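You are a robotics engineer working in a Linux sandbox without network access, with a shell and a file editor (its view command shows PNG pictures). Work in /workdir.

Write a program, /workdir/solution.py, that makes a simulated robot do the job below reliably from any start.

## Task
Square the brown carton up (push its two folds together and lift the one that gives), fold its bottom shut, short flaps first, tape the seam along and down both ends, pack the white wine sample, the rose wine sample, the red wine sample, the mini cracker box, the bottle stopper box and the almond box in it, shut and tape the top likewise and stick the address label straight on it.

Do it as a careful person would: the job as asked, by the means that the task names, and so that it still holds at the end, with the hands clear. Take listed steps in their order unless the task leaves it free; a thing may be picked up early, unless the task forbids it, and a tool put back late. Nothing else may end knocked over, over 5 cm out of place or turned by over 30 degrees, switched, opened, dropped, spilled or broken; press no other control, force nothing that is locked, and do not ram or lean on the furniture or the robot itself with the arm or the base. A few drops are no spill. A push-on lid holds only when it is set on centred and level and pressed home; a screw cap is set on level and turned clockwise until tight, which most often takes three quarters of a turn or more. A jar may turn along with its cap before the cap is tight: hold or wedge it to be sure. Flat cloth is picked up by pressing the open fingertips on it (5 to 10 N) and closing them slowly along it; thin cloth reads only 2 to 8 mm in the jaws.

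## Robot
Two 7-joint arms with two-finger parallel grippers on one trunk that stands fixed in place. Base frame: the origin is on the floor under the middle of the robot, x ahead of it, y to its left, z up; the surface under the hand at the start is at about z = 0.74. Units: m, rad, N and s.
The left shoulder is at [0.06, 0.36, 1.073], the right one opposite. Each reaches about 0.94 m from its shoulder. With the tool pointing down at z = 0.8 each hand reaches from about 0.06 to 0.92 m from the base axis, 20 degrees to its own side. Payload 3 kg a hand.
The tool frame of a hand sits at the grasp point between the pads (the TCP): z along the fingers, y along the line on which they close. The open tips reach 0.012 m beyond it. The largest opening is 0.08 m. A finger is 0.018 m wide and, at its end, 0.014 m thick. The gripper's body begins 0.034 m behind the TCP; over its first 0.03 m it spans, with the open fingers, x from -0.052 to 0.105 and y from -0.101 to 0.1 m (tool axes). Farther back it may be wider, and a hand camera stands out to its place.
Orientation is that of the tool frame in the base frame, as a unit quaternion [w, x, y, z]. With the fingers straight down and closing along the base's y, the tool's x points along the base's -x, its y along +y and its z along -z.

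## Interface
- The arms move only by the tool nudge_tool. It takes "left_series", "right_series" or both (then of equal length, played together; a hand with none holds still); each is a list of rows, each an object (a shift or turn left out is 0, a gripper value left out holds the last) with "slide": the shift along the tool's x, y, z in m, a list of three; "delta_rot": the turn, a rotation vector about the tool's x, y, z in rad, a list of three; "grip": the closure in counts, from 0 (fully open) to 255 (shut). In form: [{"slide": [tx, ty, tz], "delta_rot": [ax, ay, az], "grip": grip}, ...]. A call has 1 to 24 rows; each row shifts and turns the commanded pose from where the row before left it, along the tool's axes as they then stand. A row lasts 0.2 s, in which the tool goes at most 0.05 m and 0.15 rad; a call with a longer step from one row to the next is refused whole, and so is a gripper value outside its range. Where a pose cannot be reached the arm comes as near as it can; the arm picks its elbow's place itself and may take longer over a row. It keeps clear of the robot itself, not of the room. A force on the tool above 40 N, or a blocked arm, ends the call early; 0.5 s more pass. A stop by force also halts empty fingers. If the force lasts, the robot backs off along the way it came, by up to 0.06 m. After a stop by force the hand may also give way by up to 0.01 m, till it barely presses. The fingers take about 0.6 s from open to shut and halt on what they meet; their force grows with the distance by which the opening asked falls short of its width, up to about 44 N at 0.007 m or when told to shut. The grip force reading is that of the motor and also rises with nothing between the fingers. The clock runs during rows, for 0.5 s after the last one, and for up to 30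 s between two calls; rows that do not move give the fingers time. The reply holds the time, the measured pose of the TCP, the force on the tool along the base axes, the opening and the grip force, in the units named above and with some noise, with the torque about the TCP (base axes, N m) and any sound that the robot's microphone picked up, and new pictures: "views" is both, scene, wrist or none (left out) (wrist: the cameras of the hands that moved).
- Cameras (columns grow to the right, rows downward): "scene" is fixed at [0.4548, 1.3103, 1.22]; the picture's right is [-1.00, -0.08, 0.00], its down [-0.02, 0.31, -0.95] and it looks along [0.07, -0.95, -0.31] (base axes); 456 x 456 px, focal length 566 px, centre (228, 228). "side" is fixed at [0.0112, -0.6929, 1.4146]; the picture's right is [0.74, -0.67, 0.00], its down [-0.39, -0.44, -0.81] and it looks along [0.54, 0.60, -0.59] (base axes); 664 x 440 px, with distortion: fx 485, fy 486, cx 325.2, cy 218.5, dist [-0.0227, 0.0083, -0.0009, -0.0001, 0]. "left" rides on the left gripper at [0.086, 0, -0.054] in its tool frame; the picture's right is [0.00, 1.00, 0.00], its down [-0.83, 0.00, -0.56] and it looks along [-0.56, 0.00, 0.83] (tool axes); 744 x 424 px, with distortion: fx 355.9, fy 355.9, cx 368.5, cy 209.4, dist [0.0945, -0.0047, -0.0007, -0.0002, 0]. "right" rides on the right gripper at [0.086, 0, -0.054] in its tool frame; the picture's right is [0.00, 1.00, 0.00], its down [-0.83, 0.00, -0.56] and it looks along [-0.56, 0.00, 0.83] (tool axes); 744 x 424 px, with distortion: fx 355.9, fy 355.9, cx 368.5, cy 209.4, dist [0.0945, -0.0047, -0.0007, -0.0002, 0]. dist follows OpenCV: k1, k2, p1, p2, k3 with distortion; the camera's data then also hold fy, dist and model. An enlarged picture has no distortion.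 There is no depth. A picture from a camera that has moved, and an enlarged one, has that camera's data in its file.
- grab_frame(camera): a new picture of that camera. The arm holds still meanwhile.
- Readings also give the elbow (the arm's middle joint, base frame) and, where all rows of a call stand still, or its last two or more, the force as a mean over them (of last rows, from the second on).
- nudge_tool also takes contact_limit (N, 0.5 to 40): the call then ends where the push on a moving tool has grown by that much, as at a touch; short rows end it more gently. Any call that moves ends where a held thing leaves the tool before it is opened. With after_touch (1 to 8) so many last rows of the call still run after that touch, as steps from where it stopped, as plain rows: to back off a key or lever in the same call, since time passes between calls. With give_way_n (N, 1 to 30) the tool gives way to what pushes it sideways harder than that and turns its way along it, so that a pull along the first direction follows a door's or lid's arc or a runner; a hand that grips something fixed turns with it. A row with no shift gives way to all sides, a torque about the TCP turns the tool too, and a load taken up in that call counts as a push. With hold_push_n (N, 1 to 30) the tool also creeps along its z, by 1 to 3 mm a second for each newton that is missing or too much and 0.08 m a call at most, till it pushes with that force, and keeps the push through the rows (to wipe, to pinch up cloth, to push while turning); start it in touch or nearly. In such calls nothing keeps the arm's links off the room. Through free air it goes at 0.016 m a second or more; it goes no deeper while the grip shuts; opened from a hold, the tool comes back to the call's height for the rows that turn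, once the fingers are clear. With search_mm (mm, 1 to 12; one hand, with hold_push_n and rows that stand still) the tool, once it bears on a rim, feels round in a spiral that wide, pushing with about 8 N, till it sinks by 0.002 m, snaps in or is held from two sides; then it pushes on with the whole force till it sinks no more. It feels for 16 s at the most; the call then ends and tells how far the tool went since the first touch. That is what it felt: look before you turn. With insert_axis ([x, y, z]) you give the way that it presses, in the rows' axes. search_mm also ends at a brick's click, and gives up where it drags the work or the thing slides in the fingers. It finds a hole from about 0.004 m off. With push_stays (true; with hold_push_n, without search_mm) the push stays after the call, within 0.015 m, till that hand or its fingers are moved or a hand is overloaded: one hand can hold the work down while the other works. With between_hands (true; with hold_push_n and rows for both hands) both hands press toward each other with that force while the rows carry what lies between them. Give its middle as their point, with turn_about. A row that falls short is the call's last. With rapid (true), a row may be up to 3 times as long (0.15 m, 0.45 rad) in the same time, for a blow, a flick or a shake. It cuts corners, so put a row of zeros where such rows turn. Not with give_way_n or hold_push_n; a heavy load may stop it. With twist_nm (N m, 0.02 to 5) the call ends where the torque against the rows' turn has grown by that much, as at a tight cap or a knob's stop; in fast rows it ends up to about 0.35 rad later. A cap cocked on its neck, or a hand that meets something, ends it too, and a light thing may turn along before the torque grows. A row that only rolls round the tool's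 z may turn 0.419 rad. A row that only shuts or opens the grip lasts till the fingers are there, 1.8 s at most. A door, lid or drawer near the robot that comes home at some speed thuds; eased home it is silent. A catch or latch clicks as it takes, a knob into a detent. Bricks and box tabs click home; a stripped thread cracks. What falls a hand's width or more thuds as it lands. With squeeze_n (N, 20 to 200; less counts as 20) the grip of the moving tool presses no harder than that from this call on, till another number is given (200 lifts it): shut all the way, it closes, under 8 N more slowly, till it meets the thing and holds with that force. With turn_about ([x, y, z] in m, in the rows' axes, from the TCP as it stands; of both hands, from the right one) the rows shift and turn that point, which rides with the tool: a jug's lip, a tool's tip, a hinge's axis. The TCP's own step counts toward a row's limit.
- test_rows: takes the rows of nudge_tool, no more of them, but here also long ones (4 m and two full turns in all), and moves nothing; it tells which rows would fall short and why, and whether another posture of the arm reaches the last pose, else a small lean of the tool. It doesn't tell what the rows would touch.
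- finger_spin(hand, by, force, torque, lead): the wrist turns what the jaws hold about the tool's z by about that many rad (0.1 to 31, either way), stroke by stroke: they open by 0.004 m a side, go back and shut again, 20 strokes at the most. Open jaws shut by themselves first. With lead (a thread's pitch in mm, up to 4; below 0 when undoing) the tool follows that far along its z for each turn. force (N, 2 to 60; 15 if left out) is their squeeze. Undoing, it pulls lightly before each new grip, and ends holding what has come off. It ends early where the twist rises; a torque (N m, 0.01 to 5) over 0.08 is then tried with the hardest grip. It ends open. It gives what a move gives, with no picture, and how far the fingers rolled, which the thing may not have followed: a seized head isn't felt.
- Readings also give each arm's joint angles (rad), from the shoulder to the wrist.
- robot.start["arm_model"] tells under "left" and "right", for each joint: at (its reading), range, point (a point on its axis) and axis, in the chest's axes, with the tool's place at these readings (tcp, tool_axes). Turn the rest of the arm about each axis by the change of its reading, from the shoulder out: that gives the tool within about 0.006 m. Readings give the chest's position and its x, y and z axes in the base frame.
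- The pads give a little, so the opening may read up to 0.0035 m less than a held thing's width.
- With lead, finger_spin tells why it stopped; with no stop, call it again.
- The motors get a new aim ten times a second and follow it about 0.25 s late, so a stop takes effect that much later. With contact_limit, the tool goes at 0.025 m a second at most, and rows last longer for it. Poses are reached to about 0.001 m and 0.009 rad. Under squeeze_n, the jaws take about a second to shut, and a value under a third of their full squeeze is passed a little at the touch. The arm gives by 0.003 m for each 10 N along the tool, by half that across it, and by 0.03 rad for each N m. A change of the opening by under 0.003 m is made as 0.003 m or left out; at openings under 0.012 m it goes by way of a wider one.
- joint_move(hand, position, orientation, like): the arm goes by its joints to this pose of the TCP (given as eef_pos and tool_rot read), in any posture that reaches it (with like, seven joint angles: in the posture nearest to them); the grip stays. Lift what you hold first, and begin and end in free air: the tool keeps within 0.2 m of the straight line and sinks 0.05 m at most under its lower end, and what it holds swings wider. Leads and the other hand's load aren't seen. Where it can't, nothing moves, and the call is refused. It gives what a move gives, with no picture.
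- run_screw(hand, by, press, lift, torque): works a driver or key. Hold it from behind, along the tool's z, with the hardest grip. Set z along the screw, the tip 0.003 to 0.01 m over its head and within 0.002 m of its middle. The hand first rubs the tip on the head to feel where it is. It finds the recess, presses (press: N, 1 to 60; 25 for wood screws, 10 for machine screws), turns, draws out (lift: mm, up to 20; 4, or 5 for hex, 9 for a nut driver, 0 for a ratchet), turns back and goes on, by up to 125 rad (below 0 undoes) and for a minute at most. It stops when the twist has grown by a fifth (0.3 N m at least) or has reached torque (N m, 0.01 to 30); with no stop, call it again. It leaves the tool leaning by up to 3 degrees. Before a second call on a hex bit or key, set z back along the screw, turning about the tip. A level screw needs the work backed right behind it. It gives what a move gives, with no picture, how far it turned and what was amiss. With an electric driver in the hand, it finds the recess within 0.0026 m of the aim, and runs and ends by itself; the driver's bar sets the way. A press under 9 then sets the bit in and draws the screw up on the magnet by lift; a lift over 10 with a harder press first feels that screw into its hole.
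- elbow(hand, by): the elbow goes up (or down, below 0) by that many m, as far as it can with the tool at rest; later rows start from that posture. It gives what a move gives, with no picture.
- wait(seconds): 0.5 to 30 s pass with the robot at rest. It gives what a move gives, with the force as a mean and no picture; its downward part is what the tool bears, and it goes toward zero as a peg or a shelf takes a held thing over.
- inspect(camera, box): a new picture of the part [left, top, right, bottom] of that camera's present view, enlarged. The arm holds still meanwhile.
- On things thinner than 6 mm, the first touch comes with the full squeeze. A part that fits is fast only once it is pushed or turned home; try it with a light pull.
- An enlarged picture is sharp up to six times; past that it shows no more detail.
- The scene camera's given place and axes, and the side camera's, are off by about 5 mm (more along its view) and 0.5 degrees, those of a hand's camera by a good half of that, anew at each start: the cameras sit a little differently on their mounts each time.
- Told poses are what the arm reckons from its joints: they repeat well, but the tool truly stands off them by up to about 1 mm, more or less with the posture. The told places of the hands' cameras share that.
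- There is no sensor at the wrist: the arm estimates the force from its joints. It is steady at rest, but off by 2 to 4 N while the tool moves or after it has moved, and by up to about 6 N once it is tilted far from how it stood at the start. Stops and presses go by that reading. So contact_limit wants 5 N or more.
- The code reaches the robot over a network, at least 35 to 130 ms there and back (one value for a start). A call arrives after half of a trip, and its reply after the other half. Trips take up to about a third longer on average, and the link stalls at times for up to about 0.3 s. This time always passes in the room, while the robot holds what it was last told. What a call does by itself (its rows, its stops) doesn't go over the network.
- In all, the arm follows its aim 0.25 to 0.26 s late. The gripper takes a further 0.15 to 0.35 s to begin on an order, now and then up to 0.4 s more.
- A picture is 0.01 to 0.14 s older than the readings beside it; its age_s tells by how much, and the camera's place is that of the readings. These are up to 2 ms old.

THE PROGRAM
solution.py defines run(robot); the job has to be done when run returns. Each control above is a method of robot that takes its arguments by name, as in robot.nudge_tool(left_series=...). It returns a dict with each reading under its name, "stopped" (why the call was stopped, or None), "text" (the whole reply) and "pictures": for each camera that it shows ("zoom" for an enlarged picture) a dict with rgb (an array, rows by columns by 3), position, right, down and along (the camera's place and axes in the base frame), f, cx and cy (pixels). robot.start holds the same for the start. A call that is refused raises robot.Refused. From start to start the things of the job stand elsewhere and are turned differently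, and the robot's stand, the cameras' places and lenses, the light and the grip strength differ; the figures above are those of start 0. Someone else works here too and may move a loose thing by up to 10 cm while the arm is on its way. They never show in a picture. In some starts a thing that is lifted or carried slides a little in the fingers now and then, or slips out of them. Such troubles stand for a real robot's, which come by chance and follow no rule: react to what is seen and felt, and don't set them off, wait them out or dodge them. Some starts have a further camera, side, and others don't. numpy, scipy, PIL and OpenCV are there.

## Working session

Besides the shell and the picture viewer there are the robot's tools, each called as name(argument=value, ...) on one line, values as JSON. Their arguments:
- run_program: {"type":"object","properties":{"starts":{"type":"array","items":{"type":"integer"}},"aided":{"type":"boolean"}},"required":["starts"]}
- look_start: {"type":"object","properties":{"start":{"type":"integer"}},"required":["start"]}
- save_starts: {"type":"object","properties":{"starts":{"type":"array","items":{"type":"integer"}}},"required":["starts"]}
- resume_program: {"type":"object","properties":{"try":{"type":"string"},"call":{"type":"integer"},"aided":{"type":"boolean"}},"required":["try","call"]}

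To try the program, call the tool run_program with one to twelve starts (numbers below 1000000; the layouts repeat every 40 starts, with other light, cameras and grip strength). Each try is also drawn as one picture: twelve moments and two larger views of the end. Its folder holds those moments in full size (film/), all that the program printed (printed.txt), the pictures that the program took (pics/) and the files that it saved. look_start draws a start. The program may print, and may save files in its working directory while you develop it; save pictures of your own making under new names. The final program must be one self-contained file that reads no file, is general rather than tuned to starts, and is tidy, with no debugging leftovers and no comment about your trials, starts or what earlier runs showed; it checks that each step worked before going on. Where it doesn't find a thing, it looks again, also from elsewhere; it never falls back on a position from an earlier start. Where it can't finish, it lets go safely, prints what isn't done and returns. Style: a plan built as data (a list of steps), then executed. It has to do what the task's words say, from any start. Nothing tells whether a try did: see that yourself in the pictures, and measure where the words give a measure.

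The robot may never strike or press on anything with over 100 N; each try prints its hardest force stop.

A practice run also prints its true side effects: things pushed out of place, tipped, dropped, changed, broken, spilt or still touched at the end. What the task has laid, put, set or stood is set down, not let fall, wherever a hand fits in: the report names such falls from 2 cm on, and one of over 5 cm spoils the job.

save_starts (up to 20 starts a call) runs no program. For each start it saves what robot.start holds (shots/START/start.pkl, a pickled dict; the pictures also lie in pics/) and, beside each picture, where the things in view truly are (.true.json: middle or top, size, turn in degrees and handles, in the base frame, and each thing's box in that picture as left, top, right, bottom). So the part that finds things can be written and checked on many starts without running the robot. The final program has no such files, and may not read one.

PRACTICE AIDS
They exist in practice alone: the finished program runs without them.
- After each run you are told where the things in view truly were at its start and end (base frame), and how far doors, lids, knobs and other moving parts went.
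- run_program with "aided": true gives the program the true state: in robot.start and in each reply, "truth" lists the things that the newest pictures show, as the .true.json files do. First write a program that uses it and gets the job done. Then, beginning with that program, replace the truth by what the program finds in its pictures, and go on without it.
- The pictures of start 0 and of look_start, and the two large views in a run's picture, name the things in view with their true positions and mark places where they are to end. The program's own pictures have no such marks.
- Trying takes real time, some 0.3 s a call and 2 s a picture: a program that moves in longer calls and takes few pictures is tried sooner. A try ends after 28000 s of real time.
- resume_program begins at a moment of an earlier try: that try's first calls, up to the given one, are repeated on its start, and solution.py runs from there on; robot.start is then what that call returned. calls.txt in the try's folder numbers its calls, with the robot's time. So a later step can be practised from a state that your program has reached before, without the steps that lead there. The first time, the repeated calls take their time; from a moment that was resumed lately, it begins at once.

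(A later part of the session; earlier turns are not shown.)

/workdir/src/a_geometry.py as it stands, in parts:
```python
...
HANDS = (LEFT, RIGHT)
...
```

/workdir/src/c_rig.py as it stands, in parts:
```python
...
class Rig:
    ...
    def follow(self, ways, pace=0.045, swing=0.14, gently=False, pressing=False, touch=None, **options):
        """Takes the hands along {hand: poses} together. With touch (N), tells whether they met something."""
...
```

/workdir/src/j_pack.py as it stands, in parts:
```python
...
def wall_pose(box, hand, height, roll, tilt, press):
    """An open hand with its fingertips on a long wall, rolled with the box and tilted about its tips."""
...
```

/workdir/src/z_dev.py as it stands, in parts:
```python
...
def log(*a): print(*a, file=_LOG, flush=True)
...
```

```bash
cd /workdir && cat src/a_geometry.py src/b_arm.py src/c_rig.py src/d_things.py src/e_eyes.py
```

```text
"""Square up a flat carton, tape its bottom, pack six things, tape its top and label it."""
import math
from dataclasses import dataclass, field

import cv2
import numpy as np
from scipy.optimize import least_squares
from scipy.spatial.transform import Rotation

LEFT, RIGHT = "left", "right"
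HANDS = (LEFT, RIGHT)
OTHER = {LEFT: RIGHT, RIGHT: LEFT}
SIDE = {LEFT: 1.0, RIGHT: -1.0}
AHEAD, ACROSS, UP = np.eye(3)
TABLE = 0.74


class Trouble(Exception):
    """A step did not do what it should."""


# ---------------------------------------------------------------- geometry
# Angles are in degrees unless a name says otherwise. A pose is (position, rotation matrix).

def vec(*values):
    return np.array(values, float)


def unit(v):
    return np.asarray(v, float) / np.linalg.norm(v)


def sin(degrees):
    return math.sin(math.radians(degrees))


def cos(degrees):
    return math.cos(math.radians(degrees))


def heading(degrees):
    return vec(cos(degrees), sin(degrees), 0)


def bearing(v):
    return math.degrees(math.atan2(v[1], v[0]))


def wrap(degrees, period=360):
    return (degrees + period / 2) % period - period / 2


def at_height(p, z):
    return vec(p[0], p[1], z)


def turn(axis, degrees):
    return Rotation.from_rotvec(unit(axis) * math.radians(degrees)).as_matrix()


def from_rotvec(v):
    return Rotation.from_rotvec(v).as_matrix()


def to_rotvec(matrix):
    return Rotation.from_matrix(matrix).as_rotvec()


def aimed(fingers, camera):
    """The tool's rotation with the fingers along one direction and the camera toward another."""
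    z = unit(fingers)
    x = unit(camera - z * (camera @ z))
    return np.column_stack([x, np.cross(z, x), z])


def leaning(toward, degrees, camera):
    """The tool pointing down, its wrist leaning toward a level direction."""
    return aimed(-UP * cos(degrees) - toward * sin(degrees), camera)


def moved(pose, shift):
    return pose[0] + shift, pose[1]


def between(a, b, share):
    return a[0] + (b[0] - a[0]) * share, a[1] @ from_rotvec(to_rotvec(a[1].T @ b[1]) * share)


def apart(a, b):
    """The distance (m) and the angle (rad) between two poses."""
    return np.linalg.norm(a[0] - b[0]), np.linalg.norm(to_rotvec(a[1].T @ b[1]))


def span(first, last, step):
    """Values after the first up to the last, at most a step apart."""
    return np.linspace(first, last, max(1, math.ceil(abs(last - first) / step - 1e-9)) + 1)[1:]


# ---------------------------------------------------------------- arm kinematics

class Arm:
    """The kinematics of one arm, worked out for many postures at once."""

    def __init__(self, start, hand):
        model = start["arm_model"][hand]
        origin, axes = np.array(start["chest position"]), np.array(start["chest axes"]).T
        self.side = SIDE[hand]
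        self.zero = np.array(model["at"])
        self.low, self.high = np.array(model["range"]).T
        self.points = np.array(model["point"]) @ axes.T + origin
        self.axes = np.array([unit(axes @ axis) for axis in model["axis"]])
        self.tcp = axes @ model["tcp"] + origin
        self.tool = axes @ np.array(model["tool_axes"]).T
        self.cross = np.array([np.cross(axis, -np.eye(3)) for axis in self.axes])
        low = vec(-1.6, -1.2, -1.8, 0.6, -2.4, 0.2, self.low[6])
        high = vec(1.6, 1.4, 1.8, 2.8, 2.4, 2.6, self.high[6])
        self.seeds = np.random.default_rng(0).uniform(low, high, (120, 7))

    def chain(self, q):
        """The tool's positions and rotations, and each joint's point and axis."""
        rotation, offset = np.tile(np.eye(3), (len(q), 1, 1)), np.zeros((len(q), 3))
        points, axes = [], []
        for i, k in enumerate(self.cross):
            point = rotation @ self.points[i] + offset
            points.append(point)
            axes.append(rotation @ self.axes[i])
            angle = (q[:, i] - self.zero[i])[:, None, None]
            rotation = rotation @ (np.eye(3) + np.sin(angle) * k + (1 - np.cos(angle)) * (k @ k))
            offset = point - rotation @ self.points[i]
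        return rotation @ self.tcp + offset, rotation @ self.tool, np.stack(points, 1), np.stack(axes, 1)

    def room(self, q):
        return np.minimum(q - self.low, self.high - q)

    def solve(self, q, pose, rounds):
        """Postures near q that reach the pose, easing off the joint limits, and what each misses it by."""
        for _ in range(rounds):
            p, rotation, points, axes = self.chain(q)
            error = np.hstack([pose[0] - p, 0.3 * to_rotvec(pose[1] @ rotation.transpose(0, 2, 1))])
            jacobian = np.concatenate([np.cross(axes, p[:, None] - points), 0.3 * axes], 2)
            damping = 1e-4 + 0.3 * (error ** 2).sum(1)
            square = jacobian.transpose(0, 2, 1) @ jacobian + damping[:, None, None] * np.eye(6)
            ease = 0.2 * np.sign(self.low + self.high - 2 * q) * np.maximum(0, 0.4 - self.room(q))
            rest = error - np.einsum("nji,nj->ni", jacobian, ease)
            step = ease + (jacobian @ np.linalg.solve(square, rest[..., None]))[..., 0]
            q = np.clip(q + step, self.low, self.high)
        return q, np.linalg.norm(error, axis=1)

    def balls(self, q):
        """The middles of balls that fill the arm from its elbow to its hand."""
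        p, rotation, points, _ = self.chain(q)
        elbow, wrist = points[:, 3], points[:, 5]
        forearm = [elbow + (wrist - elbow) * share for share in np.linspace(0, 1, 6)]
        hand = [p - rotation[:, :, 2] * back for back in (0.24, 0.17, 0.1)]
        return np.stack(forearm + hand, 1)

    def comfort(self, q, miss, others):
        """Above zero for postures that reach with room at the joints and keep out of the other arm's way."""
        balls = self.balls(q)
        elbow = balls[:, 0]
        cramped = (np.maximum(0, 1.05 - elbow[:, 2]) * 4 + np.maximum(0, 0.16 - self.side * elbow[:, 1]) * 3
                   + np.maximum(0, -0.12 - elbow[:, 0]) * 3)
        if others is not None:
            gap = np.linalg.norm(balls[:, :6, None] - others, axis=3).min((1, 2))
            cramped += np.maximum(0, 0.19 - gap) * 6
        return np.minimum(self.room(q).min(1), 0.45) - cramped - 100 * np.maximum(0, miss - 0.001)

    def plan(self, way, now=None, others=None):
        """The best posture in which to begin a way of poses, and its least comfort along the way."""
        q, miss = self.solve(self.seeds if now is None else np.vstack([now, self.seeds]), way[0], 30)
        score = self.comfort(q, miss, others)
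        kept = np.argsort(-score)[:40]
        first, q, score = q[kept], q[kept], score[kept]
        for a, b in zip(way, way[1:]):
            distance, angle = apart(a, b)
            for share in span(0, 1, 1 / max(1, distance / 0.08, angle / 0.3)):
                q, miss = self.solve(q, between(a, b, share), 5)
                score = np.minimum(score, self.comfort(q, miss, others))
        effort = 0.02 * np.abs(first[:, [0, 2, 4]]).sum(1)
        if now is not None:
            effort += 0.02 * np.abs(first - now).sum(1)
        best = np.argmax(score - effort)
        return first[best], score[best]


# ---------------------------------------------------------------- moving the robot

TIP = 0.012
OPEN = 0.08
REST = {hand: (vec(0.42, 0.46 * SIDE[hand], 1.14), aimed(-UP, -AHEAD)) for hand in HANDS}


class Rig:
    """The robot's controls, with poses in the base frame."""

    def __init__(self, robot):
        self.robot = robot
        self.reading = robot.start
        self.arms = {hand: Arm(robot.start, hand) for hand in HANDS}
        self.aim = {hand: self.pose(hand) for hand in HANDS}

    def pose(self, hand):
        w, x, y, z = self.reading[hand + "_tool_rot"]
        return np.array(self.reading[hand + "_eef_pos"]), Rotation.from_quat([x, y, z, w]).as_matrix()

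    def force(self, hand):
        return np.array(self.reading[hand + "_contact_force"])

    def width(self, hand):
        return self.reading[hand + "_grip_width"]

    def joints(self, hand):
        return np.array(self.reading[hand + "_joint angles"])

    def call(self, control, **arguments):
        try:
            self.reading = getattr(self.robot, control)(**arguments)
        except self.robot.Refused as refusal:
            raise Trouble(f"{control} was refused: {refusal}") from None
        if self.reading["stopped"]:
            self.aim = {hand: self.pose(hand) for hand in HANDS}
        return self.reading["stopped"]

    def wait(self, seconds):
        self.call("wait", seconds=seconds)

    def grip(self, openings, squeeze=200):
        """Opens or shuts hands, given as {hand: opening}."""
        rows = {hand + "_series": [{"grip": round(255 * (1 - opening / OPEN))}] for hand, opening in openings.items()}
        self.call("nudge_tool", squeeze_n=squeeze, **rows)

    def stations(self, ways, pace, swing):
        """The ways cut into rows, each a {hand: pose}."""
        rows, here = [], {hand: self.aim[hand] for hand in ways}
        for poses in zip(*ways.values()):
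            there = dict(zip(ways, poses))
            steps = [apart(here[hand], there[hand]) for hand in ways]
            count = max(1, *(max(distance / pace, angle / swing) for distance, angle in steps))
            rows += [{hand: between(here[hand], there[hand], share) for hand in ways}
                     for share in span(0, 1, 1 / count)]
            here = there
        return rows

    def follow(self, ways, pace=0.045, swing=0.14, gently=False, pressing=False, touch=None, **options):
        """Takes the hands along {hand: poses} together. With touch (N), tells whether they met something."""
        if touch:
            options["contact_limit"] = touch
        rows = self.stations(ways, pace, swing)
        size = 20 if gently else 24
        for first in range(0, len(rows), size):
            part = rows[first:first + size]
            if gently:
                part = self.eased(part)
            series = {hand + "_series": self.series(hand, [row[hand] for row in part]) for hand in ways}
            stopped = self.call("nudge_tool", **series, **options)
            if stopped and touch and "as much as was asked" in stopped:
                return True
            if stopped:
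                raise Trouble(stopped)
            for hand in ways:
                distance, angle = apart(self.pose(hand), self.aim[hand])
                short = distance > 0.016 or angle > 0.07
                if short or not (pressing or touch):
                    self.aim[hand] = self.pose(hand)
                if short:
                    raise Trouble(f"the {hand} hand fell short by {distance:.3f} m and {angle:.2f} rad")
        return False

    def eased(self, rows):
        """The rows with the first and the last cut up, for a soft start and stop."""
        def part(a, b, share):
            return {hand: between(a[hand], b[hand], share) for hand in b}

        if len(rows) == 1:
            rows = [part(self.aim, rows[0], 0.5), rows[0]]
        return ([part(self.aim, rows[0], share) for share in (0.15, 0.5)] + rows[:-1]
                + [part(rows[-2], rows[-1], share) for share in (0.5, 0.85)] + rows[-1:])

    def series(self, hand, poses):
        rows = []
        for p, rotation in poses:
            p0, rotation0 = self.aim[hand]
            rows.append({"slide": (rotation0.T @ (p - p0)).tolist(),
                         "delta_rot": to_rotvec(rotation0.T @ rotation).tolist()})
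            self.aim[hand] = p, rotation
        return rows

    def move(self, hand, *poses, **options):
        return self.follow({hand: poses}, **options)

    def shift(self, hand, *shifts, **options):
        """Moves a hand by one shift after another."""
        return self.move(hand, *(moved(self.aim[hand], shift) for shift in np.cumsum(shifts, 0)), **options)

    def rise(self, hand, z, **options):
        """Lifts a hand straight up to a height, if it is lower."""
        if self.aim[hand][0][2] < z - 0.005:
            self.shift(hand, UP * (z - self.aim[hand][0][2]), **options)

    def swing(self, hand, pose, *then):
        """Goes through free air by the joints, into a posture that suits the poses that come next."""
        other = self.arms[OTHER[hand]].balls(self.joints(OTHER[hand])[None])[0]
        posture, comfort = self.arms[hand].plan([pose, *then], self.joints(hand), other)
        if comfort < 0.25: log('  COMFORT', hand, '%.2f' % comfort)  # dev
        self.swing_as(hand, pose, posture)
        return comfort

    def swing_as(self, hand, pose, posture):
        x, y, z, w = Rotation.from_matrix(pose[1]).as_quat().tolist()
        stopped = self.call("joint_move", hand=hand, position=pose[0].tolist(), orientation=[w, x, y, z],
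                            like=posture.tolist())
        self.aim[hand] = self.pose(hand)
        if stopped:
            raise Trouble(stopped)

    def rest(self, hand):
        self.swing(hand, REST[hand])


# ---------------------------------------------------------------- the things of the job

LENGTH, WIDTH, DEPTH, FLAP = 0.241, 0.172, 0.101, 0.086
BOTTOM_UP, UPRIGHT = TABLE + DEPTH + FLAP, TABLE + DEPTH + 0.002
ROLLER = vec(0.141, -0.0505, 0)
ROLLER_RADIUS = 0.012


@dataclass
class Place:
    """Where a thing is: its middle and the bearing of its length."""
    middle: np.ndarray
    yaw: float

    @property
    def along(self):
        return heading(self.yaw)

    @property
    def across(self):
        return heading(self.yaw + 90)

    def at(self, along=0.0, across=0.0, up=0.0):
        return self.middle + along * self.along + across * self.across + up * UP


@dataclass(frozen=True)
class Item:
    """A thing to pack, with where along the box the hand lets go of it and how far the hand leans there."""
    name: str
    size: tuple
    along: float
    lean: float


ITEMS = [
    Item("white wine sample", (0.1, 0.036, 0.036), 0.03, 20),
    Item("rose wine sample", (0.1, 0.036, 0.036), -0.03, -20),
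    Item("red wine sample", (0.1, 0.036, 0.036), 0.03, 20),
    Item("mini cracker box", (0.085, 0.042, 0.034), -0.028, -20),
    Item("bottle stopper box", (0.072, 0.032, 0.032), 0.002, 0),
    Item("almond box", (0.068, 0.042, 0.03), 0.0, 0),
]


class Eyes:
    """truth stand-in"""
    def __init__(self, rig):
        self.rig = rig

    def flat_carton(self):
        peek('scene'); t = TRUTH['brown carton']
        return Place(at_height(t['centre'], TABLE), t['yaw'])

    def tube(self, guess):
        peek('scene'); peek('side'); t = TRUTH['brown carton']; a = TRUTH['brown carton right wall']['now']
        return Place(at_height(t['centre'], TABLE) + 0.17 * (heading(t['yaw']) * cos(a) + UP * sin(a)) + 0.002 * UP, t['yaw']), a

    def box(self, guess):
        peek('scene'); peek('side')
        end = 'bottom' if guess.middle[2] > 0.88 else 'top'
        P = [vec(*TRUTH['brown carton %s %s flap' % (s, end)]['pivot']) for s in ('front', 'back')]
        box = Place((P[0] + P[1]) / 2, wrap(bearing(TRUTH['brown carton front %s flap' % end]['axis']), 180))
        log('BOX', box.middle, '%.1f' % box.yaw)
        return box

    def gun(self):
        peek('right'); t = TRUTH['red tape gun']
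        return Place(vec(*t['centre']), t['yaw'])

    def item(self, name):
        peek('left'); t = TRUTH[name]
        return Place(vec(*t['centre']), t['yaw'])
```

```bash
cd /workdir && cat src/g_square.py src/h_flaps.py src/i_tape.py
```

```text
# ---------------------------------------------------------------- squaring the carton up

def squeeze_poses(flat):
    """The poses of the hand that stops one fold and of the hand that lifts the other."""
    x = flat.along
    stop = flat.at(-0.135, 0, 0.013), leaning(-x, 8, -x)
    lift = flat.at(0.308, 0, 0.014), leaning(-x, 5, x)
    return stop, lift


def corner_pose(hinge, x, angle, press):
    """The lifting hand on the rising corner, when the wall under it stands at an angle on its hinge."""
    rotation = leaning(-x, np.interp(angle, [32, 70, 95], [5, 40, 45]), x)
    corner = hinge + (0.17 - press) * (x * cos(angle) + UP * sin(angle)) + 0.002 * UP
    return corner + rotation @ vec(0.0095, 0, np.interp(angle, [32, 60], [-0.004, 0.002])), rotation


def square_up(job):
    rig, flat = job.rig, job.eyes.flat_carton()
    x = flat.along
    stop, lift = squeeze_poses(flat)
    stopper, lifter = LEFT, RIGHT
    rig.grip({stopper: 0.048, lifter: 0.048})
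    rig.swing(lifter, moved(lift, 0.2 * UP), lift, *(corner_pose(flat.at(0.12), x, a, 0) for a in (32, 70, 110)))
    rig.swing(stopper, moved(stop, 0.2 * UP), stop)
    rig.follow({stopper: [moved(stop, 0.03 * UP)], lifter: [moved(lift, 0.03 * UP)]})
    rig.follow({stopper: [stop], lifter: [lift]}, pace=0.004)
    if not rig.shift(lifter, -0.045 * x, pace=0.002, touch=8):
        raise Trouble("the folds were not met")
    rig.shift(lifter, -0.008 * x + 0.006 * UP, pace=0.002, pressing=True)
    peek('scene')  # dev
    for _ in range(3):
        rig.shift(lifter, -0.003 * x, pace=0.002, pressing=True)
        peek('scene')  # dev
    fold = rig.pose(lifter)[0]
    rig.move(lifter, *((fold + 0.17 * (x * (cos(a) - cos(5)) + UP * (sin(a) - sin(5))) - x * 0.008 * (1 - a / 34), lift[1])
                       for a in span(5, 32, 3.3)), pressing=True)
    peek('scene')  # dev
    hinge = at_height(rig.pose(stopper)[0], TABLE + 0.003) + 0.25 * x
    log('hinge', hinge, vec(*TRUTH['brown carton']['centre']) + 0.12 * x)  # dev

    def raised(angle):
        slid = np.interp(angle, [55, 70, 90, 104, 134], [0, 0.017, 0.032, 0.045, 0.091])
        return corner_pose(hinge + slid * x, x, angle, np.interp(angle, [105, 125], [0.004, 0.002]))

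    def yielding(angle):
        share = np.interp(angle, [60, 104], [0, 1])
        return stop[0] + 0.025 * share * UP, leaning(-x, 8 + 12 * share, -x)

    angles = span(32, 104, 3)
    rig.follow({lifter: list(map(raised, angles)), stopper: list(map(yielding, angles))}, pressing=True)
    peek('scene')  # dev
    rig.shift(stopper, -0.01 * x + 0.02 * UP, -0.1 * x + 0.15 * UP)
    peek('scene')  # dev
    rig.move(lifter, *map(raised, span(104, 134, 3)), pressing=True)
    peek('scene')  # dev
    rig.wait(3)
    rig.move(lifter, *(corner_pose(hinge + 0.089 * x, x, a, np.interp(a, [100, 130], [-0.003, 0])) for a in span(134, 78, 3)), pressing=True)
    peek('scene')  # dev
    rig.shift(lifter, 0.05 * x + 0.05 * UP)
    job.tube, angle = job.eyes.tube(flat)
    if angle < 65:
        raise Trouble("the carton fell flat again")
    rig.rest(stopper)


def stand_up(job):
    rig, tube = job.rig, job.tube
    x, y = tube.along, tube.across
    hand = RIGHT
    grasp = tube.at(0, -0.115), aimed(y, x)

    def tipped(angle):
        return grasp[0] + UP * np.interp(angle, [0, 20, 50, 90], [0.06, 0.14, 0.2, 0.16]) + y * 0.1 * angle / 90, turn(-x, angle) @ grasp[1]

    spot = Place(vec(0.54, 0.0, BOTTOM_UP), 0)
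    down = spot.at(-0.01, -0.086, 0.065), aimed(-UP, -spot.along)
    before = grasp[0] - 0.05 * y, grasp[1]
    over = grasp[0] - 0.06 * y + 0.12 * UP, turn(-x, 40) @ grasp[1]
    carry = [tipped(a) for a in (0, 10, 20, 35, 50, 70, 90)] + [moved(down, 0.075 * UP)]
    rig.grip({hand: 0.048})
    rig.swing(hand, over, before, grasp, *carry, down)
    rig.move(hand, before)
    rig.move(hand, grasp, pace=0.02)
    rig.grip({hand: 0})
    rig.move(hand, *carry, moved(down, 0.015 * UP), gently=True, pace=0.03, swing=0.1)
    peek('scene')  # dev
    rig.move(hand, moved(down, -0.008 * UP), pace=0.002, touch=6)
    rig.grip({hand: 0.03})
    rig.shift(hand, 0.1 * UP)
    job.box = job.eyes.box(spot)


# ---------------------------------------------------------------- folding the flaps
# The box's length points away from the robot, its "across" to the robot's left.

def far_hand(box):
    """The hand that has the shorter way to the box's far end."""
    return LEFT if box.middle[1] > 0 else RIGHT


def short_flap_pose(box, hand, angle):
    """An open hand whose inner finger has folded the short flap at its end to an angle."""
    end, camera = (1 if hand == far_hand(box) else -1), SIDE[far_hand(box)]
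    lever = np.interp(angle, [0, 40], [0.06, 0.05])
    inward = lever * sin(angle) - 0.002 * cos(angle) - np.interp(angle, [80, 110], [0.054, 0.042])
    height = lever * cos(angle) + 0.002 * sin(angle) - 0.004 + TIP
    return box.at(end * (LENGTH / 2 - inward), -0.0265 * camera, height), aimed(-UP, camera * box.across)


def fold_short_flaps(job):
    rig, box = job.rig, job.box
    far = far_hand(box)

    def sweep(first, last):
        rig.follow({hand: [short_flap_pose(box, hand, a) for a in span(first, last, 8)] for hand in HANDS},
                   pressing=True)

    rig.grip({LEFT: OPEN, RIGHT: OPEN})
    for hand in (far, OTHER[far]):
        ready = short_flap_pose(box, hand, -15)
        above = moved(ready, 0.05 * UP)
        aside = moved(above, 0.08 * UP + 0.15 * SIDE[hand] * box.across - 0.05 * box.along * (hand == far))
        rig.swing(hand, aside, above, ready, short_flap_pose(box, hand, 122))
        rig.move(hand, above, ready)
    sweep(-15, 122)
    peek('side')  # dev
    rig.wait(5)
    sweep(122, 50)
    rig.follow({hand: [(at_height(rig.aim[hand][0], box.middle[2] + 0.115), rig.aim[hand][1])] for hand in HANDS})
    job.holder = far
    job.box = job.eyes.box(box)


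def edge_pose(box, side, angle, press, lean=15):
    """An open hand with both fingertips on the edge of the long flap at one side, folded to an angle."""
    outward = side * box.across
    rotation = leaning(outward, lean, outward)
    edge = box.at(0, side * (WIDTH / 2 - FLAP * sin(angle)), FLAP * cos(angle) + 0.00175 * sin(angle) - press)
    return edge - TIP * rotation[:, 2], rotation


def crease_long_flap(rig, box, hand, midway=None):
    side = SIDE[hand]

    def pressed(angle):
        return edge_pose(box, side, angle, 0.0045, np.interp(angle, [0, 35, 60], [15, 30, 15]) if midway else 15)

    rig.move(hand, edge_pose(box, side, 0, -0.05), edge_pose(box, side, 0, -0.012))
    rig.move(hand, pressed(0), pace=0.002, pressing=True)
    rig.move(hand, *map(pressed, span(0, 35, 4)), pressing=True)
    peek('side')  # dev
    if midway:
        midway()
    rig.move(hand, *map(pressed, span(35, 88, 5)), pressing=True)
    peek('side')  # dev
    rig.wait(4)
    rig.move(hand, *(edge_pose(box, side, a, np.interp(a, [30, 88], [-0.005, 0.002])) for a in span(88, 30, 7)))
    rig.shift(hand, 0.06 * UP + 0.1 * side * box.across, 0.04 * UP + 0.1 * side * box.across)


def fold_long_flaps(job):
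    rig, box, holder = job.rig, job.box, job.holder
    folder = OTHER[holder]
    hold = box.at(0, 0.05 * SIDE[holder], TIP - 0.004), aimed(-UP, SIDE[holder] * box.across)
    ready = {hand: moved(edge_pose(box, SIDE[hand], 0, -0.1), 0.15 * SIDE[hand] * box.across) for hand in HANDS}

    def let_go():
        rig.shift(holder, 0.03 * UP, pace=0.01)
        rig.shift(holder, 0.085 * UP)
        rig.move(holder, ready[holder])

    rig.shift(folder, 0.3 * SIDE[folder] * box.across + 0.08 * UP)
    rig.swing(folder, ready[folder], edge_pose(box, SIDE[folder], 0, 0), edge_pose(box, SIDE[folder], 88, 0))
    rig.move(holder, moved(hold, 0.11 * UP), moved(hold, 0.04 * UP))
    rig.move(holder, hold, pace=0.005, pressing=True)
    peek('side')  # dev
    crease_long_flap(rig, box, folder, let_go)
    box = job.eyes.box(box)
    crease_long_flap(rig, box, holder)
    job.box = job.eyes.box(box)


# ---------------------------------------------------------------- taping
# The right hand holds the gun upright from the side and draws it from the far end toward the robot.

def gun_grasp(gun):
    return at_height(gun.at(-0.036, -0.018), TABLE + 0.043), aimed(-UP, -gun.along)


def gun_raising(gun):
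    """The poses that lift the gun off the table and roll it onto its edge."""
    p, rotation = gun_grasp(gun)
    edge = gun.at(0, -0.0445, -0.029)
    lifted = [(p + height * UP, rotation) for height in (0.002, 0.006, 0.012, 0.02, 0.03, 0.045, 0.06, 0.075)]
    rolled = [(edge + turn(gun.along, a) @ (p - edge) + (0.075 + 0.0015 * a) * UP, turn(gun.along, a) @ rotation)
              for a in (3, 7, 13, 20, 30, 45, 60, 75, 90)]
    return lifted + rolled


def roller_pose(box, roller, along, up, lean):
    """The hand's pose with the roller's middle at a place of the box, the handle leaning toward the robot."""
    rotation = aimed(box.across, UP * cos(lean) - box.along * sin(lean))
    return box.at(along, 0, up) - rotation @ roller, rotation


def take_gun(job):
    rig = job.rig
    rig.grip({RIGHT: 0.05})
    rig.swing(RIGHT, (vec(0.5, -0.36, 1.05), aimed(-UP, -AHEAD)))
    gun = job.gun = job.eyes.gun()
    grasp = gun_grasp(gun)
    job.roller = grasp[1].T @ (gun.at(*ROLLER) - grasp[0])
    rig.move(RIGHT, moved(grasp, 0.06 * UP))
    rig.move(RIGHT, grasp, pace=0.01)
    rig.grip({RIGHT: 0})
    rig.move(RIGHT, *gun_raising(gun), gently=True)


def lay_tape(job):
    rig, box = job.rig, job.box
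    wall = LENGTH / 2 + 0.002 + ROLLER_RADIUS

    def at(along, up, lean):
        return roller_pose(box, job.roller, along, up, lean)

    def see(along, up, half=0.06):  # dev
        zoom('scene', box.at(along, 0, up), half); peek('side'); p, R = rig.pose(RIGHT)  # dev
        c = p + R @ job.roller - box.middle; log('    roller', np.round([c @ box.along, c @ box.across, c[2]], 4), rig.reading['right_torque'], rig.joints(RIGHT))  # dev

    shut = box.at(-0.02, 0, TIP + 0.002 - 0.006), aimed(-UP, -box.along)
    rig.move(RIGHT, moved(at(wall + 0.03, 0.04, 0), -0.2 * box.across), gently=True)
    rig.move(RIGHT, at(wall + 0.03, -0.055, 0), gently=True)
    log(rig.joints(RIGHT))  # dev
    rig.swing(LEFT, moved(shut, 0.13 * UP + 0.12 * box.across), moved(shut, 0.1 * UP), shut)
    rig.move(LEFT, moved(shut, 0.1 * UP), moved(shut, 0.05 * UP))
    rig.move(LEFT, shut, pace=0.005, pressing=True)
    rig.move(RIGHT, at(wall - 0.003, -0.055, 0), pace=0.004, pressing=True)
    corner = LENGTH / 2 + 0.002
    rig.move(RIGHT, at(wall - 0.003, 0.002, -10), *(at(corner + (0.009 + 0.001 * sin(a)) * cos(a), 0.002 + 0.0105 * sin(a), -10) for a in span(0, 90, 15)),
             at(0.095, 0.0115, 0), pace=0.004, pressing=True)
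    rotation = leaning(box.across, 40, box.across)
    steady = box.at(-0.02, 0.055, 0.008 - 0.005) - TIP * rotation[:, 2], rotation
    rig.shift(LEFT, 0.04 * UP, pace=0.01)
    rig.shift(LEFT, 0.03 * UP + 0.05 * box.across - 0.03 * box.along)
    rig.move(LEFT, moved(steady, 0.04 * UP + 0.02 * box.across - 0.03 * box.along), moved(steady, 0.015 * UP))
    rig.move(LEFT, steady, pace=0.002, pressing=True)
    rig.move(RIGHT, *(at(s, 0.0115, np.interp(s, [-corner, 0.03, 0.095], [48, 8, 0])) for s in span(0.095, -corner, 0.01)), pace=0.02, pressing=True)
    rig.move(RIGHT, *(at(-corner - 0.009 * sin(a), 0.002 + 0.0105 * cos(a), 48 + a / 13) for a in span(0, 90, 15)),
             at(-wall + 0.003, -0.057, 55), pace=0.004, pressing=True)
    rig.move(RIGHT, *(at(-wall + 0.002, -0.057, lean) for lean in span(55, 37, 2)), pace=0.008, pressing=True)
    if "snap" not in rig.reading["text"]:
        raise Trouble("the tape was not cut")
    rig.move(RIGHT, at(-wall - 0.025, -0.057, 40), pace=0.006)
    see(-wall, -0.03)  # dev
    rig.shift(LEFT, 0.02 * UP + 0.01 * box.across, 0.12 * UP + 0.15 * box.across)
    rig.move(RIGHT, at(-wall - 0.04, 0.06, 30), gently=True)
    rig.rest(LEFT)


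def put_gun_back(job):
    rig = job.rig
    way = gun_raising(job.gun)[::-1]
    rig.move(RIGHT, (at_height(way[0][0], rig.aim[RIGHT][0][2]), way[0][1]), *way[:-2], gently=True)
    rig.move(RIGHT, moved(gun_grasp(job.gun), -0.004 * UP), pace=0.002, touch=6)
    rig.grip({RIGHT: 0.05})
    rig.shift(RIGHT, 0.04 * UP, 0.2 * UP)
    log(job.eyes.gun(), job.gun)  # dev
```

```bash
cd /workdir && cat src/j_pack.py src/x_plan.py src/z_dev.py tools/build.py tools/last.sh tools/env.py tools/lay.py
```

```text
# ---------------------------------------------------------------- turning the box over and packing it

def wall_pose(box, hand, height, roll, tilt, press):
    """An open hand with its fingertips on a long wall, rolled with the box and tilted about its tips."""
    outward = SIDE[hand] * box.across
    rotation = aimed(-outward * cos(tilt) - UP * sin(tilt), UP * cos(tilt) - outward * sin(tilt))
    rotation = turn(box.across, roll) @ rotation
    tips = at_height(box.middle, height) + outward * (WIDTH / 2 + 0.002 + 0.008 * abs(sin(tilt)) - press)
    return tips - TIP * rotation[:, 2], rotation


def turning_way(box, hand, sense):
    """The poses that lift the box, roll it over and hold it just above the table."""
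    stages = [(0.842, 0, 30), (0.9, 0, 25), (0.94, 15, 20), (0.96, 30, 15)]
    stages += [(0.96, roll, np.interp(roll, [30, 150], [15, -15])) for roll in span(30, 150, 15)]
    stages += [(0.94, 165, -22), (0.9, 180, -30), (0.84, 180, -37)]
    return [wall_pose(box, hand, height, sense * roll, tilt, 0.0035) for height, roll, tilt in stages]


def turn_over(job):
    rig = job.rig
    box = job.eyes.box(job.box)
    sense = max((1, -1), key=lambda s: min(rig.arms[hand].plan(turning_way(box, hand, s))[1] for hand in HANDS))
    ways = {hand: turning_way(box, hand, sense) for hand in HANDS}
    rig.grip({LEFT: OPEN, RIGHT: OPEN})
    for hand in HANDS:
        beside = wall_pose(box, hand, 0.842, 0, 30, -0.03)
        rig.swing(hand, moved(beside, 0.17 * UP + 0.05 * SIDE[hand] * box.across), beside, *ways[hand])
        rig.move(hand, beside)
    rig.follow({hand: ways[hand][:1] for hand in HANDS}, pace=0.004, pressing=True)
    rig.follow({hand: ways[hand][1:7] for hand in HANDS}, pace=0.02, swing=0.1, gently=True, pressing=True)
    peek('side')  # dev
    rig.follow({hand: ways[hand][7:] for hand in HANDS}, pace=0.02, swing=0.1, gently=True, pressing=True)
    peek('side')  # dev
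    rig.follow({hand: [moved(ways[hand][-1], -0.015 * UP)] for hand in HANDS}, pace=0.002, pressing=True)
    peek('side')  # dev
    rig.follow({hand: [moved(rig.aim[hand], 0.015 * SIDE[hand] * box.across)] for hand in HANDS}, pace=0.004)
    rig.follow({hand: [moved(rig.aim[hand], 0.04 * SIDE[hand] * box.across + 0.2 * UP)] for hand in HANDS})
    rig.rest(RIGHT)
    job.box = job.eyes.box(Place(at_height(box.middle, UPRIGHT), box.yaw))


def inside_pose(box, along, z, lean=0):
    """The left hand in the open box, which it fills from side to side."""
    return at_height(box.at(along, -0.0265), z), leaning(-box.along, lean, box.across)


def pack(job, item):
    rig = job.rig
    place = job.eyes.item(item.name)
    box = job.box
    length, width, height = item.size
    over = inside_pose(box, 0, 1.0)
    grasps = [(at_height(place.middle, TABLE + height - 0.001), aimed(-UP, way * place.along)) for way in (1, -1)]
    grasp = max(grasps, key=lambda g: rig.arms[LEFT].plan([moved(g, 0.15 * UP), g, (at_height(g[0], 1.0), g[1]), over])[1])
    rig.grip({LEFT: width + 0.016})
    rig.swing(LEFT, moved(grasp, 0.2 * UP), grasp, (at_height(grasp[0], 1.0), grasp[1]), over)
    rig.move(LEFT, moved(grasp, 0.03 * UP))
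    rig.move(LEFT, grasp, pace=0.01)
    rig.grip({LEFT: 0}, squeeze=20)
    rig.move(LEFT, (at_height(grasp[0], 1.0), grasp[1]), over, gently=True)
    rig.move(LEFT, inside_pose(box, 0, 0.9), inside_pose(box, item.along * 0.6, 0.845, item.lean * 0.5), gently=True, pace=0.02)
    if not item.name.startswith("almond"):
        rig.move(LEFT, inside_pose(box, item.along, 0.815, item.lean), pace=0.01)
    rig.move(LEFT, inside_pose(box, item.along, 0.77, item.lean), pace=0.002, touch=6)
    rig.grip({LEFT: width + 0.012})
    rig.shift(LEFT, 0.025 * UP, pace=0.01)
    rig.move(LEFT, inside_pose(box, item.along * 0.6, 0.85, item.lean * 0.5), inside_pose(box, 0, 0.9), over, pace=0.025)
    peek('left')  # dev
    for i in ITEMS[:ITEMS.index(item) + 1]:  # dev
        t = TRUTH[i.name]; c = vec(*t['centre']) - box.middle; log('    ', i.name, np.round([c @ box.along, c @ box.across, t['centre'][2]], 3), wrap(t['yaw'] - box.yaw - 90, 180), t['tilt'])  # dev
    job.box = job.eyes.box(box)


def spread(job):
    rig, box = job.rig, job.box
    rig.grip({LEFT: 0})
    rig.move(LEFT, inside_pose(box, 0, 1.0), inside_pose(box, 0, 0.81), pace=0.025)
    rig.move(LEFT, inside_pose(box, 0, 0.775), pace=0.002, touch=6)
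    for opening in (0.04, 0.06, OPEN):
        rig.grip({LEFT: opening})
    peek('left')  # dev
    log([(i.name, TRUTH[i.name]['centre'], TRUTH[i.name]['yaw']) for i in ITEMS[:2]])  # dev
    rig.move(LEFT, inside_pose(box, 0.014, 0.778, 3), inside_pose(box, -0.014, 0.778, -3), inside_pose(box, 0, 0.778), pace=0.003)
    rig.move(LEFT, inside_pose(box, 0, 1.0), pace=0.025)
    peek('left')  # dev
    log([(i.name, TRUTH[i.name]['centre'], TRUTH[i.name]['yaw']) for i in ITEMS[:2]])  # dev
    job.box = job.eyes.box(box)


# ---------------------------------------------------------------- the plan

class Job:
    """The robot and what is known of the work so far."""

    def __init__(self, robot):
        self.rig = Rig(robot)
        self.eyes = Eyes(self.rig)


PLAN = [
    ("square", square_up),
    ("stand", stand_up),
    ("shorts", fold_short_flaps),
    ("longs", fold_long_flaps),
    ("gun", take_gun),
    ("tape", lay_tape),
    ("gunback", put_gun_back),
    ("flip", turn_over),
    *(("pack%d" % i, pack, item) for i, item in enumerate(ITEMS[:2])),
    ("spread", spread),
    *(("pack%d" % (i + 2), pack, item) for i, item in enumerate(ITEMS[2:])),
    ("shorts2", fold_short_flaps),
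    ("longs2", fold_long_flaps),
    ("gun2", take_gun),
    ("tape2", lay_tape),
    ("gunback2", put_gun_back),
]


import sys, pickle, base64, traceback, time
np.set_printoptions(precision=4, suppress=True, linewidth=200)
_LOG = open('log.txt', 'w'); TRUTH = {}; ROBOT = None
def log(*a): print(*a, file=_LOG, flush=True)
def note(r):
    tr = r.get('truth'); new = {}
    if tr:
        for t in (tr['things'] if isinstance(tr, dict) else tr): new[t['name']] = t
    TRUTH.update(new); return new
def peek(cam, show=True):
    new = note(ROBOT.grab_frame(camera=cam)); c = new.get('brown carton', {})
    if show: log('   PEEK', cam, c.get('centre'), c.get('yaw'), c.get('tilt'), ' '.join('%s=%.0f' % (''.join(w[0] for w in n.split()[2:]), t['now']) for n, t in sorted(new.items()) if 'now' in t and abs(t['now']) > 0.6 and 'left wall' not in n and 'back wall' not in n))
def zoom(cam, P, half):
    c = CAMS[cam] if cam in CAMS else ROBOT.grab_frame(camera=cam)['pictures'][cam]
    d = np.asarray(P) - c['position']; z = d @ c['along']
    u = c['cx'] + c['f'] * (d @ c['right']) / z; v = c['cy'] + c['f'] * (d @ c['down']) / z; h = half * c['f'] / z
    H, W = c['rgb'].shape[:2]
    note(ROBOT.inspect(camera=cam, box=[int(max(0, u - h * W / H)), int(max(0, v - h)), int(min(W, u + h * W / H)), int(min(H, v + h))]))
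CAMS = {}
_call = Rig.call
def _logged(self, control, **a):
    aim = dict(self.aim); s = _call(self, control, **a); r = self.reading
    heard = [x for x in r['text'].split('\n') if 'heard' in x]
    for h in HANDS:
        if h + '_series' in a or a.get('hand') == h or np.linalg.norm(self.force(h)) > 7:
            p, R = self.pose(h); e = apart((p, R), aim[h])[1]; F = self.force(h); jm = control == 'joint_move' and a['hand'] == h
            loud = jm or s or heard or np.linalg.norm(F) > 7 or e > 0.025 or np.linalg.norm(p - aim[h][0]) > 0.004
            log('%s%.1f' % (' ' if loud else '.', r['clock']), h[0], np.round(p, 3), *(('jm', np.round(self.joints(h), 2)) if jm else ('e', np.round((p - aim[h][0]) * 1000).astype(int), '%.2f' % e, 'F', np.round(F).astype(int), 'w%.3f' % self.width(h), np.round(self.joints(h), 2) if e > 0.05 else '')), (s or '')[:70].replace('stopped in ', ''), *[x[:60] for x in heard])
    return s
Rig.call = _logged
def _pack(o):
    if isinstance(o, Place): return {'__place': (o.middle, o.yaw)}
    if isinstance(o, dict): return {k: _pack(v) for k, v in o.items()}
    return o
def _unpack(o):
    if isinstance(o, dict): return Place(*o['__place']) if '__place' in o else {k: _unpack(v) for k, v in o.items()}
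    return o
def run(robot):
    global ROBOT
    ROBOT = robot; note(robot.start); job = Job(robot); names = [s[0] for s in PLAN]; first = 0
    CAMS.update({k: v for k, v in robot.start.get('pictures', {}).items() if k in ('scene', 'side')})
    if STATE:
        st = pickle.loads(base64.b64decode(STATE)); first = names.index(FIRST)
        vars(job).update(_unpack(st['job'])); vars(job.eyes).update(_unpack(st['eyes'])); job.rig.aim = st['aim']; TRUTH.update(st['truth'])
    if EXP:
        job.rig.aim = {h: job.rig.pose(h) for h in HANDS}
        try: exp(job)
        except Exception: log(traceback.format_exc()[-500:])
        return
    for step in PLAN[first:]:
        pickle.dump({'job': _pack({k: v for k, v in vars(job).items() if k not in ('rig', 'eyes')}), 'eyes': _pack({k: v for k, v in vars(job.eyes).items() if k != 'rig'}), 'aim': job.rig.aim, 'truth': TRUTH, 'clock': robot.wait(seconds=0.5)['clock']}, open('state_%s.pkl' % step[0].replace(' ', '_'), 'wb'))
        if step[0] == LAST: break
        log('==', step[0])
        try: step[1](job, *step[2:])
        except Exception: log(traceback.format_exc()[-400:] if not isinstance(sys.exc_info()[1], Trouble) else 'TROUBLE %s @%s' % (sys.exc_info()[1], [f.name + ':%d' % f.lineno for f in traceback.extract_tb(sys.exc_info()[2])][1:])); break
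    else:
        pickle.dump({'job': _pack({k: v for k, v in vars(job).items() if k not in ('rig', 'eyes')}), 'eyes': _pack({k: v for k, v in vars(job.eyes).items() if k != 'rig'}), 'aim': job.rig.aim, 'truth': TRUTH, 'clock': robot.wait(seconds=0.5)['clock']}, open('state_end.pkl', 'wb'))
"""build.py [RUN STATE [FIRST]] [-l LAST]: dev solution.py; prints try and call for resume"""
import sys,glob,base64,pickle,re
a=sys.argv[1:]; last=None
if '-l' in a: i=a.index('-l'); last=a[i+1]; del a[i:i+2]
exp=''
if '-x' in a: i=a.index('-x'); exp=open(a[i+1]).read(); del a[i:i+2]
src=''.join(open(f).read() for f in sorted(glob.glob('/workdir/src/[a-z]_*.py')) if not f.endswith('y_run.py'))
state=first=None
if a:
    d=glob.glob('/workdir/runs/%03d_*'%int(a[0]))[0]; raw=open(glob.glob(f'{d}/**/state_{a[1]}.pkl',recursive=True)[0],'rb').read()
    state=base64.b64encode(raw).decode(); first=a[2] if len(a)>2 else a[1]; clock=pickle.loads(raw)['clock']
    c=[l.split() for l in open(d+'/calls.txt') if re.match(r'\d+ ',l)]
    c=min((x for x in c if x[3]=='wait'),key=lambda x:abs(float(x[1])-clock)); print('try',d.split('/')[-1],'call',c[0],'(dt %.2f)'%(float(c[1])-clock))
open('/workdir/solution.py','w').write(src+exp+f'EXP={bool(exp)}\nSTATE={state!r}\nFIRST={first!r}\nLAST={last!r}\n')
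compile(open('/workdir/solution.py').read(),'s','exec')
#!/bin/bash
# last.sh [cols] [run]  (lines starting with '.' are quiet moves)
R=$(ls -d /workdir/runs/${2}*|tail -1); echo $R; grep -v '^\.' $R/log.txt | cut -c1-${1:-150}
"""exec the program's sources for offline work"""
import glob,pickle,sys
sys.path.insert(0,'/workdir/tools')
for _f in sorted(glob.glob('/workdir/src/[a-y]_*.py')): exec(compile(open(_f).read(),_f,'exec'))
np.set_printoptions(precision=3,suppress=True,linewidth=200)
def start(s): return pickle.load(open(f'/workdir/shots/{s}/start.pkl','rb'))
ARM={h:Arm(start(0),h) for h in HANDS}
def show(h,way,tag=''):
    q,c=ARM[h].plan(way); print(tag,h,'c=%.2f'%c,q,'elb',ARM[h].chain(q[None])[2][0,3]); return q,c
import json,glob,numpy as np,math,cv2
def things(s):
    T={}
    for f in glob.glob(f'/workdir/shots/{s}/pics/*.true.json'):
        d=json.load(open(f)); d=d['things'] if isinstance(d,dict) else d
        for t in d: T[t['name']]=t
    return T
def rect(c,yaw,l,w,off=(0,0)):
    a=math.radians(yaw); X=np.array([math.cos(a),math.sin(a)]); Y=np.array([-X[1],X[0]]); c=np.array(c[:2])+off[0]*X+off[1]*Y
    return np.array([c+i*l/2*X+j*w/2*Y for i,j in ((1,1),(1,-1),(-1,-1),(-1,1))])
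def polys(s):
    T=things(s); P={}
    for n,t in T.items():
        if n=='brown carton': P['carton']=rect(t['centre'],t['yaw'],0.41,0.275,(0.085,0))
        elif 'carton' in n: continue
        elif n=='address label': P['feeder']=rect(t['centre'],t['yaw'],0.12,0.15,(0,0.015))
        elif 'gun' in n: P['gun']=rect(t['centre'],t['yaw'],0.31,0.125)
        else: P[n]=rect(t['centre'],t['yaw'],*t['size'][:2])
    return P
if __name__=='__main__':
    ims=[]
    for s in range(30):
        im=np.full((200,300,3),255,np.uint8); f=lambda p:np.int32(np.c_[(0.75-p[:,1])*200,(1.1-p[:,0])*200])
        for x in (0.3,0.6,0.9): cv2.line(im,(0,int((1.1-x)*200)),(300,int((1.1-x)*200)),(220,220,220))
        for y in (-.3,0,.3): cv2.line(im,(int((.75-y)*200),0),(int((.75-y)*200),200),(220,220,220))
        for n,p in polys(s).items():
            cv2.polylines(im,[f(p)],True,{'carton':(0,100,200),'gun':(0,0,255),'feeder':(0,0,0)}.get(n,(0,150,0)),1,cv2.LINE_AA)
            if n=='carton': cv2.line(im,*map(tuple,f(p)[:2].tolist()),(255,0,0),2)
        cv2.putText(im,str(s),(3,14),0,0.5,(0,0,0)); cv2.rectangle(im,(0,0),(299,199),(0,0,0)); ims.append(im)
    cv2.imwrite('/workdir/view/a.png',np.vstack([np.hstack(ims[i*5:i*5+5]) for i in range(6)]))
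```

```bash
cd /workdir && python3 tools/lay.py
```

```text
(no output)
```

View /workdir/view/a.png

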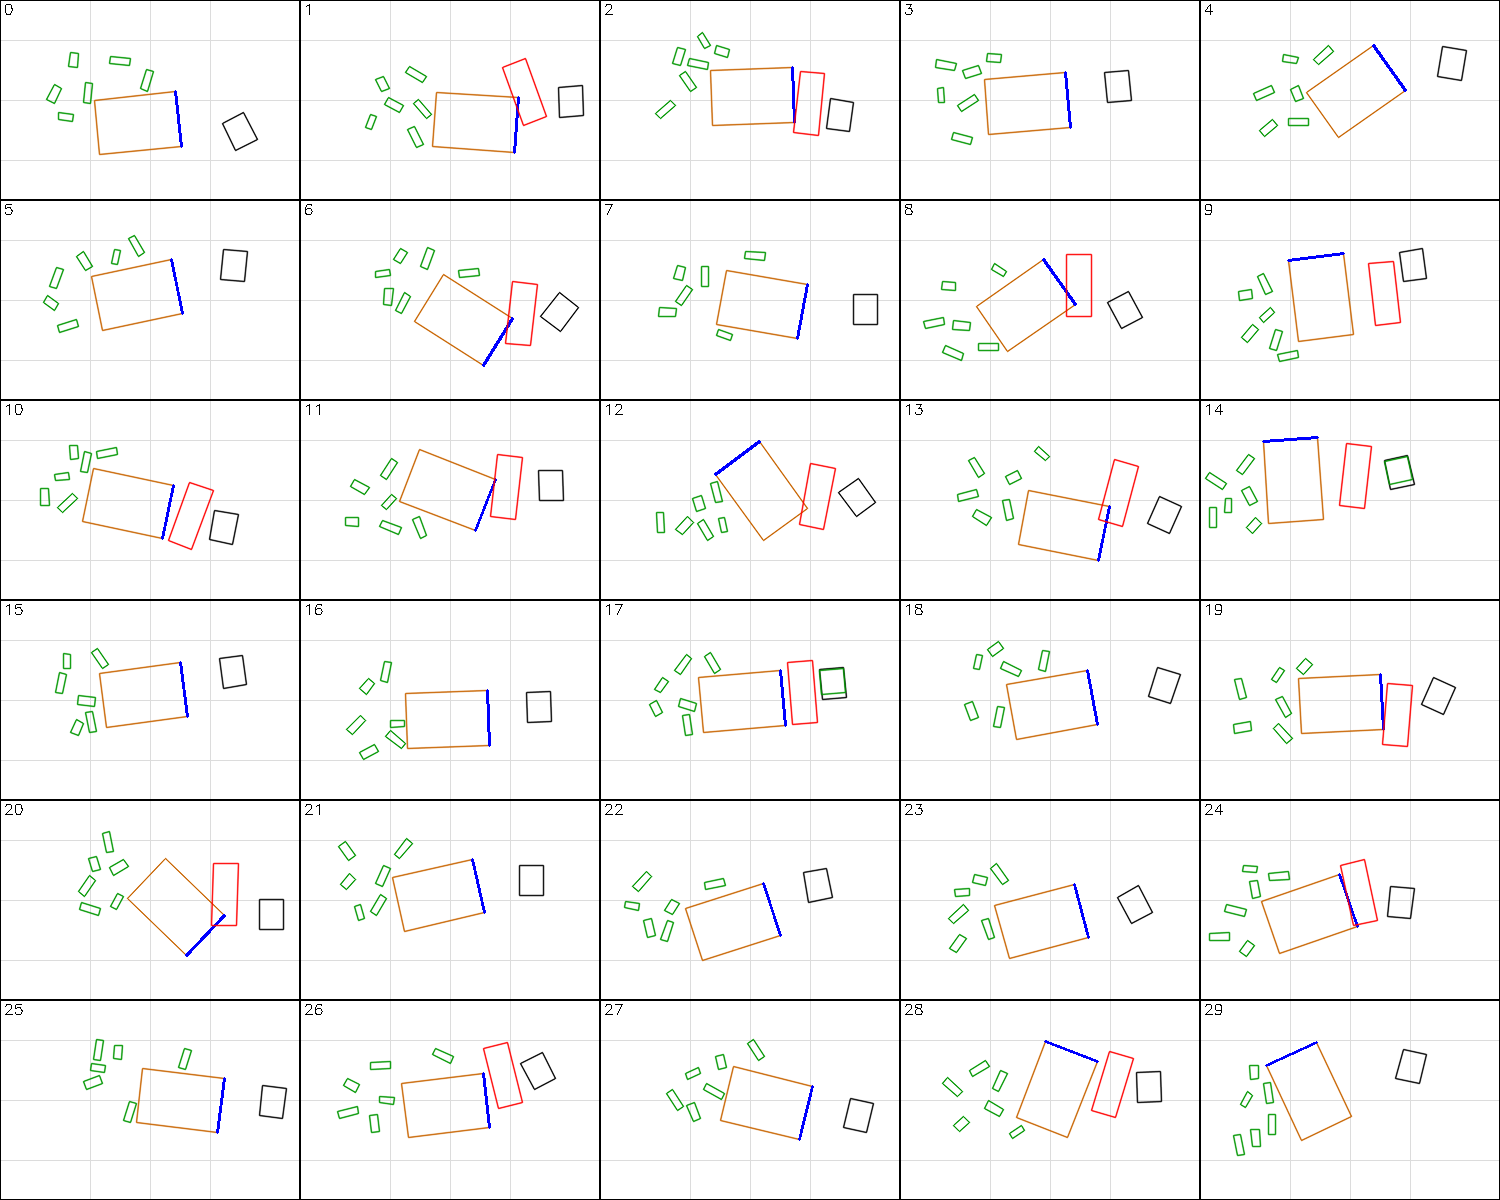

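```bash
cd /workdir && cat > dev/x_tilt.py <<'E'

def exp(job):
    rig = job.rig; box = job.eyes.box(job.box)
    for tilt in (25, 20, 15):
        rig.follow({h: [wall_pose(box, h, 0.87, 0, tilt, -0.012)] for h in HANDS})
        rig.follow({h: [wall_pose(box, h, 0.87, 0, tilt, 0.0035)] for h in HANDS}, pace=0.004, pressing=True)
        rig.follow({h: [wall_pose(box, h, 0.885, 0, tilt, 0.0035)] for h in HANDS}, pace=0.004, pressing=True)
        log('tilt', tilt); box2 = job.eyes.box(box)
        rig.follow({h: [wall_pose(box, h, 0.87, 0, tilt, 0.0035)] for h in HANDS}, pace=0.004, pressing=True)
        rig.follow({h: [wall_pose(box, h, 0.87, 0, tilt, -0.012)] for h in HANDS}, pace=0.004)
        box = job.eyes.box(box)
E
python3 tools/build.py 40 flip -x dev/x_tilt.py; ls runs | tail -3
```

```text
try 040_start7 call 133 (dt 0.00)
039_start7
040_start7
041_start7
```

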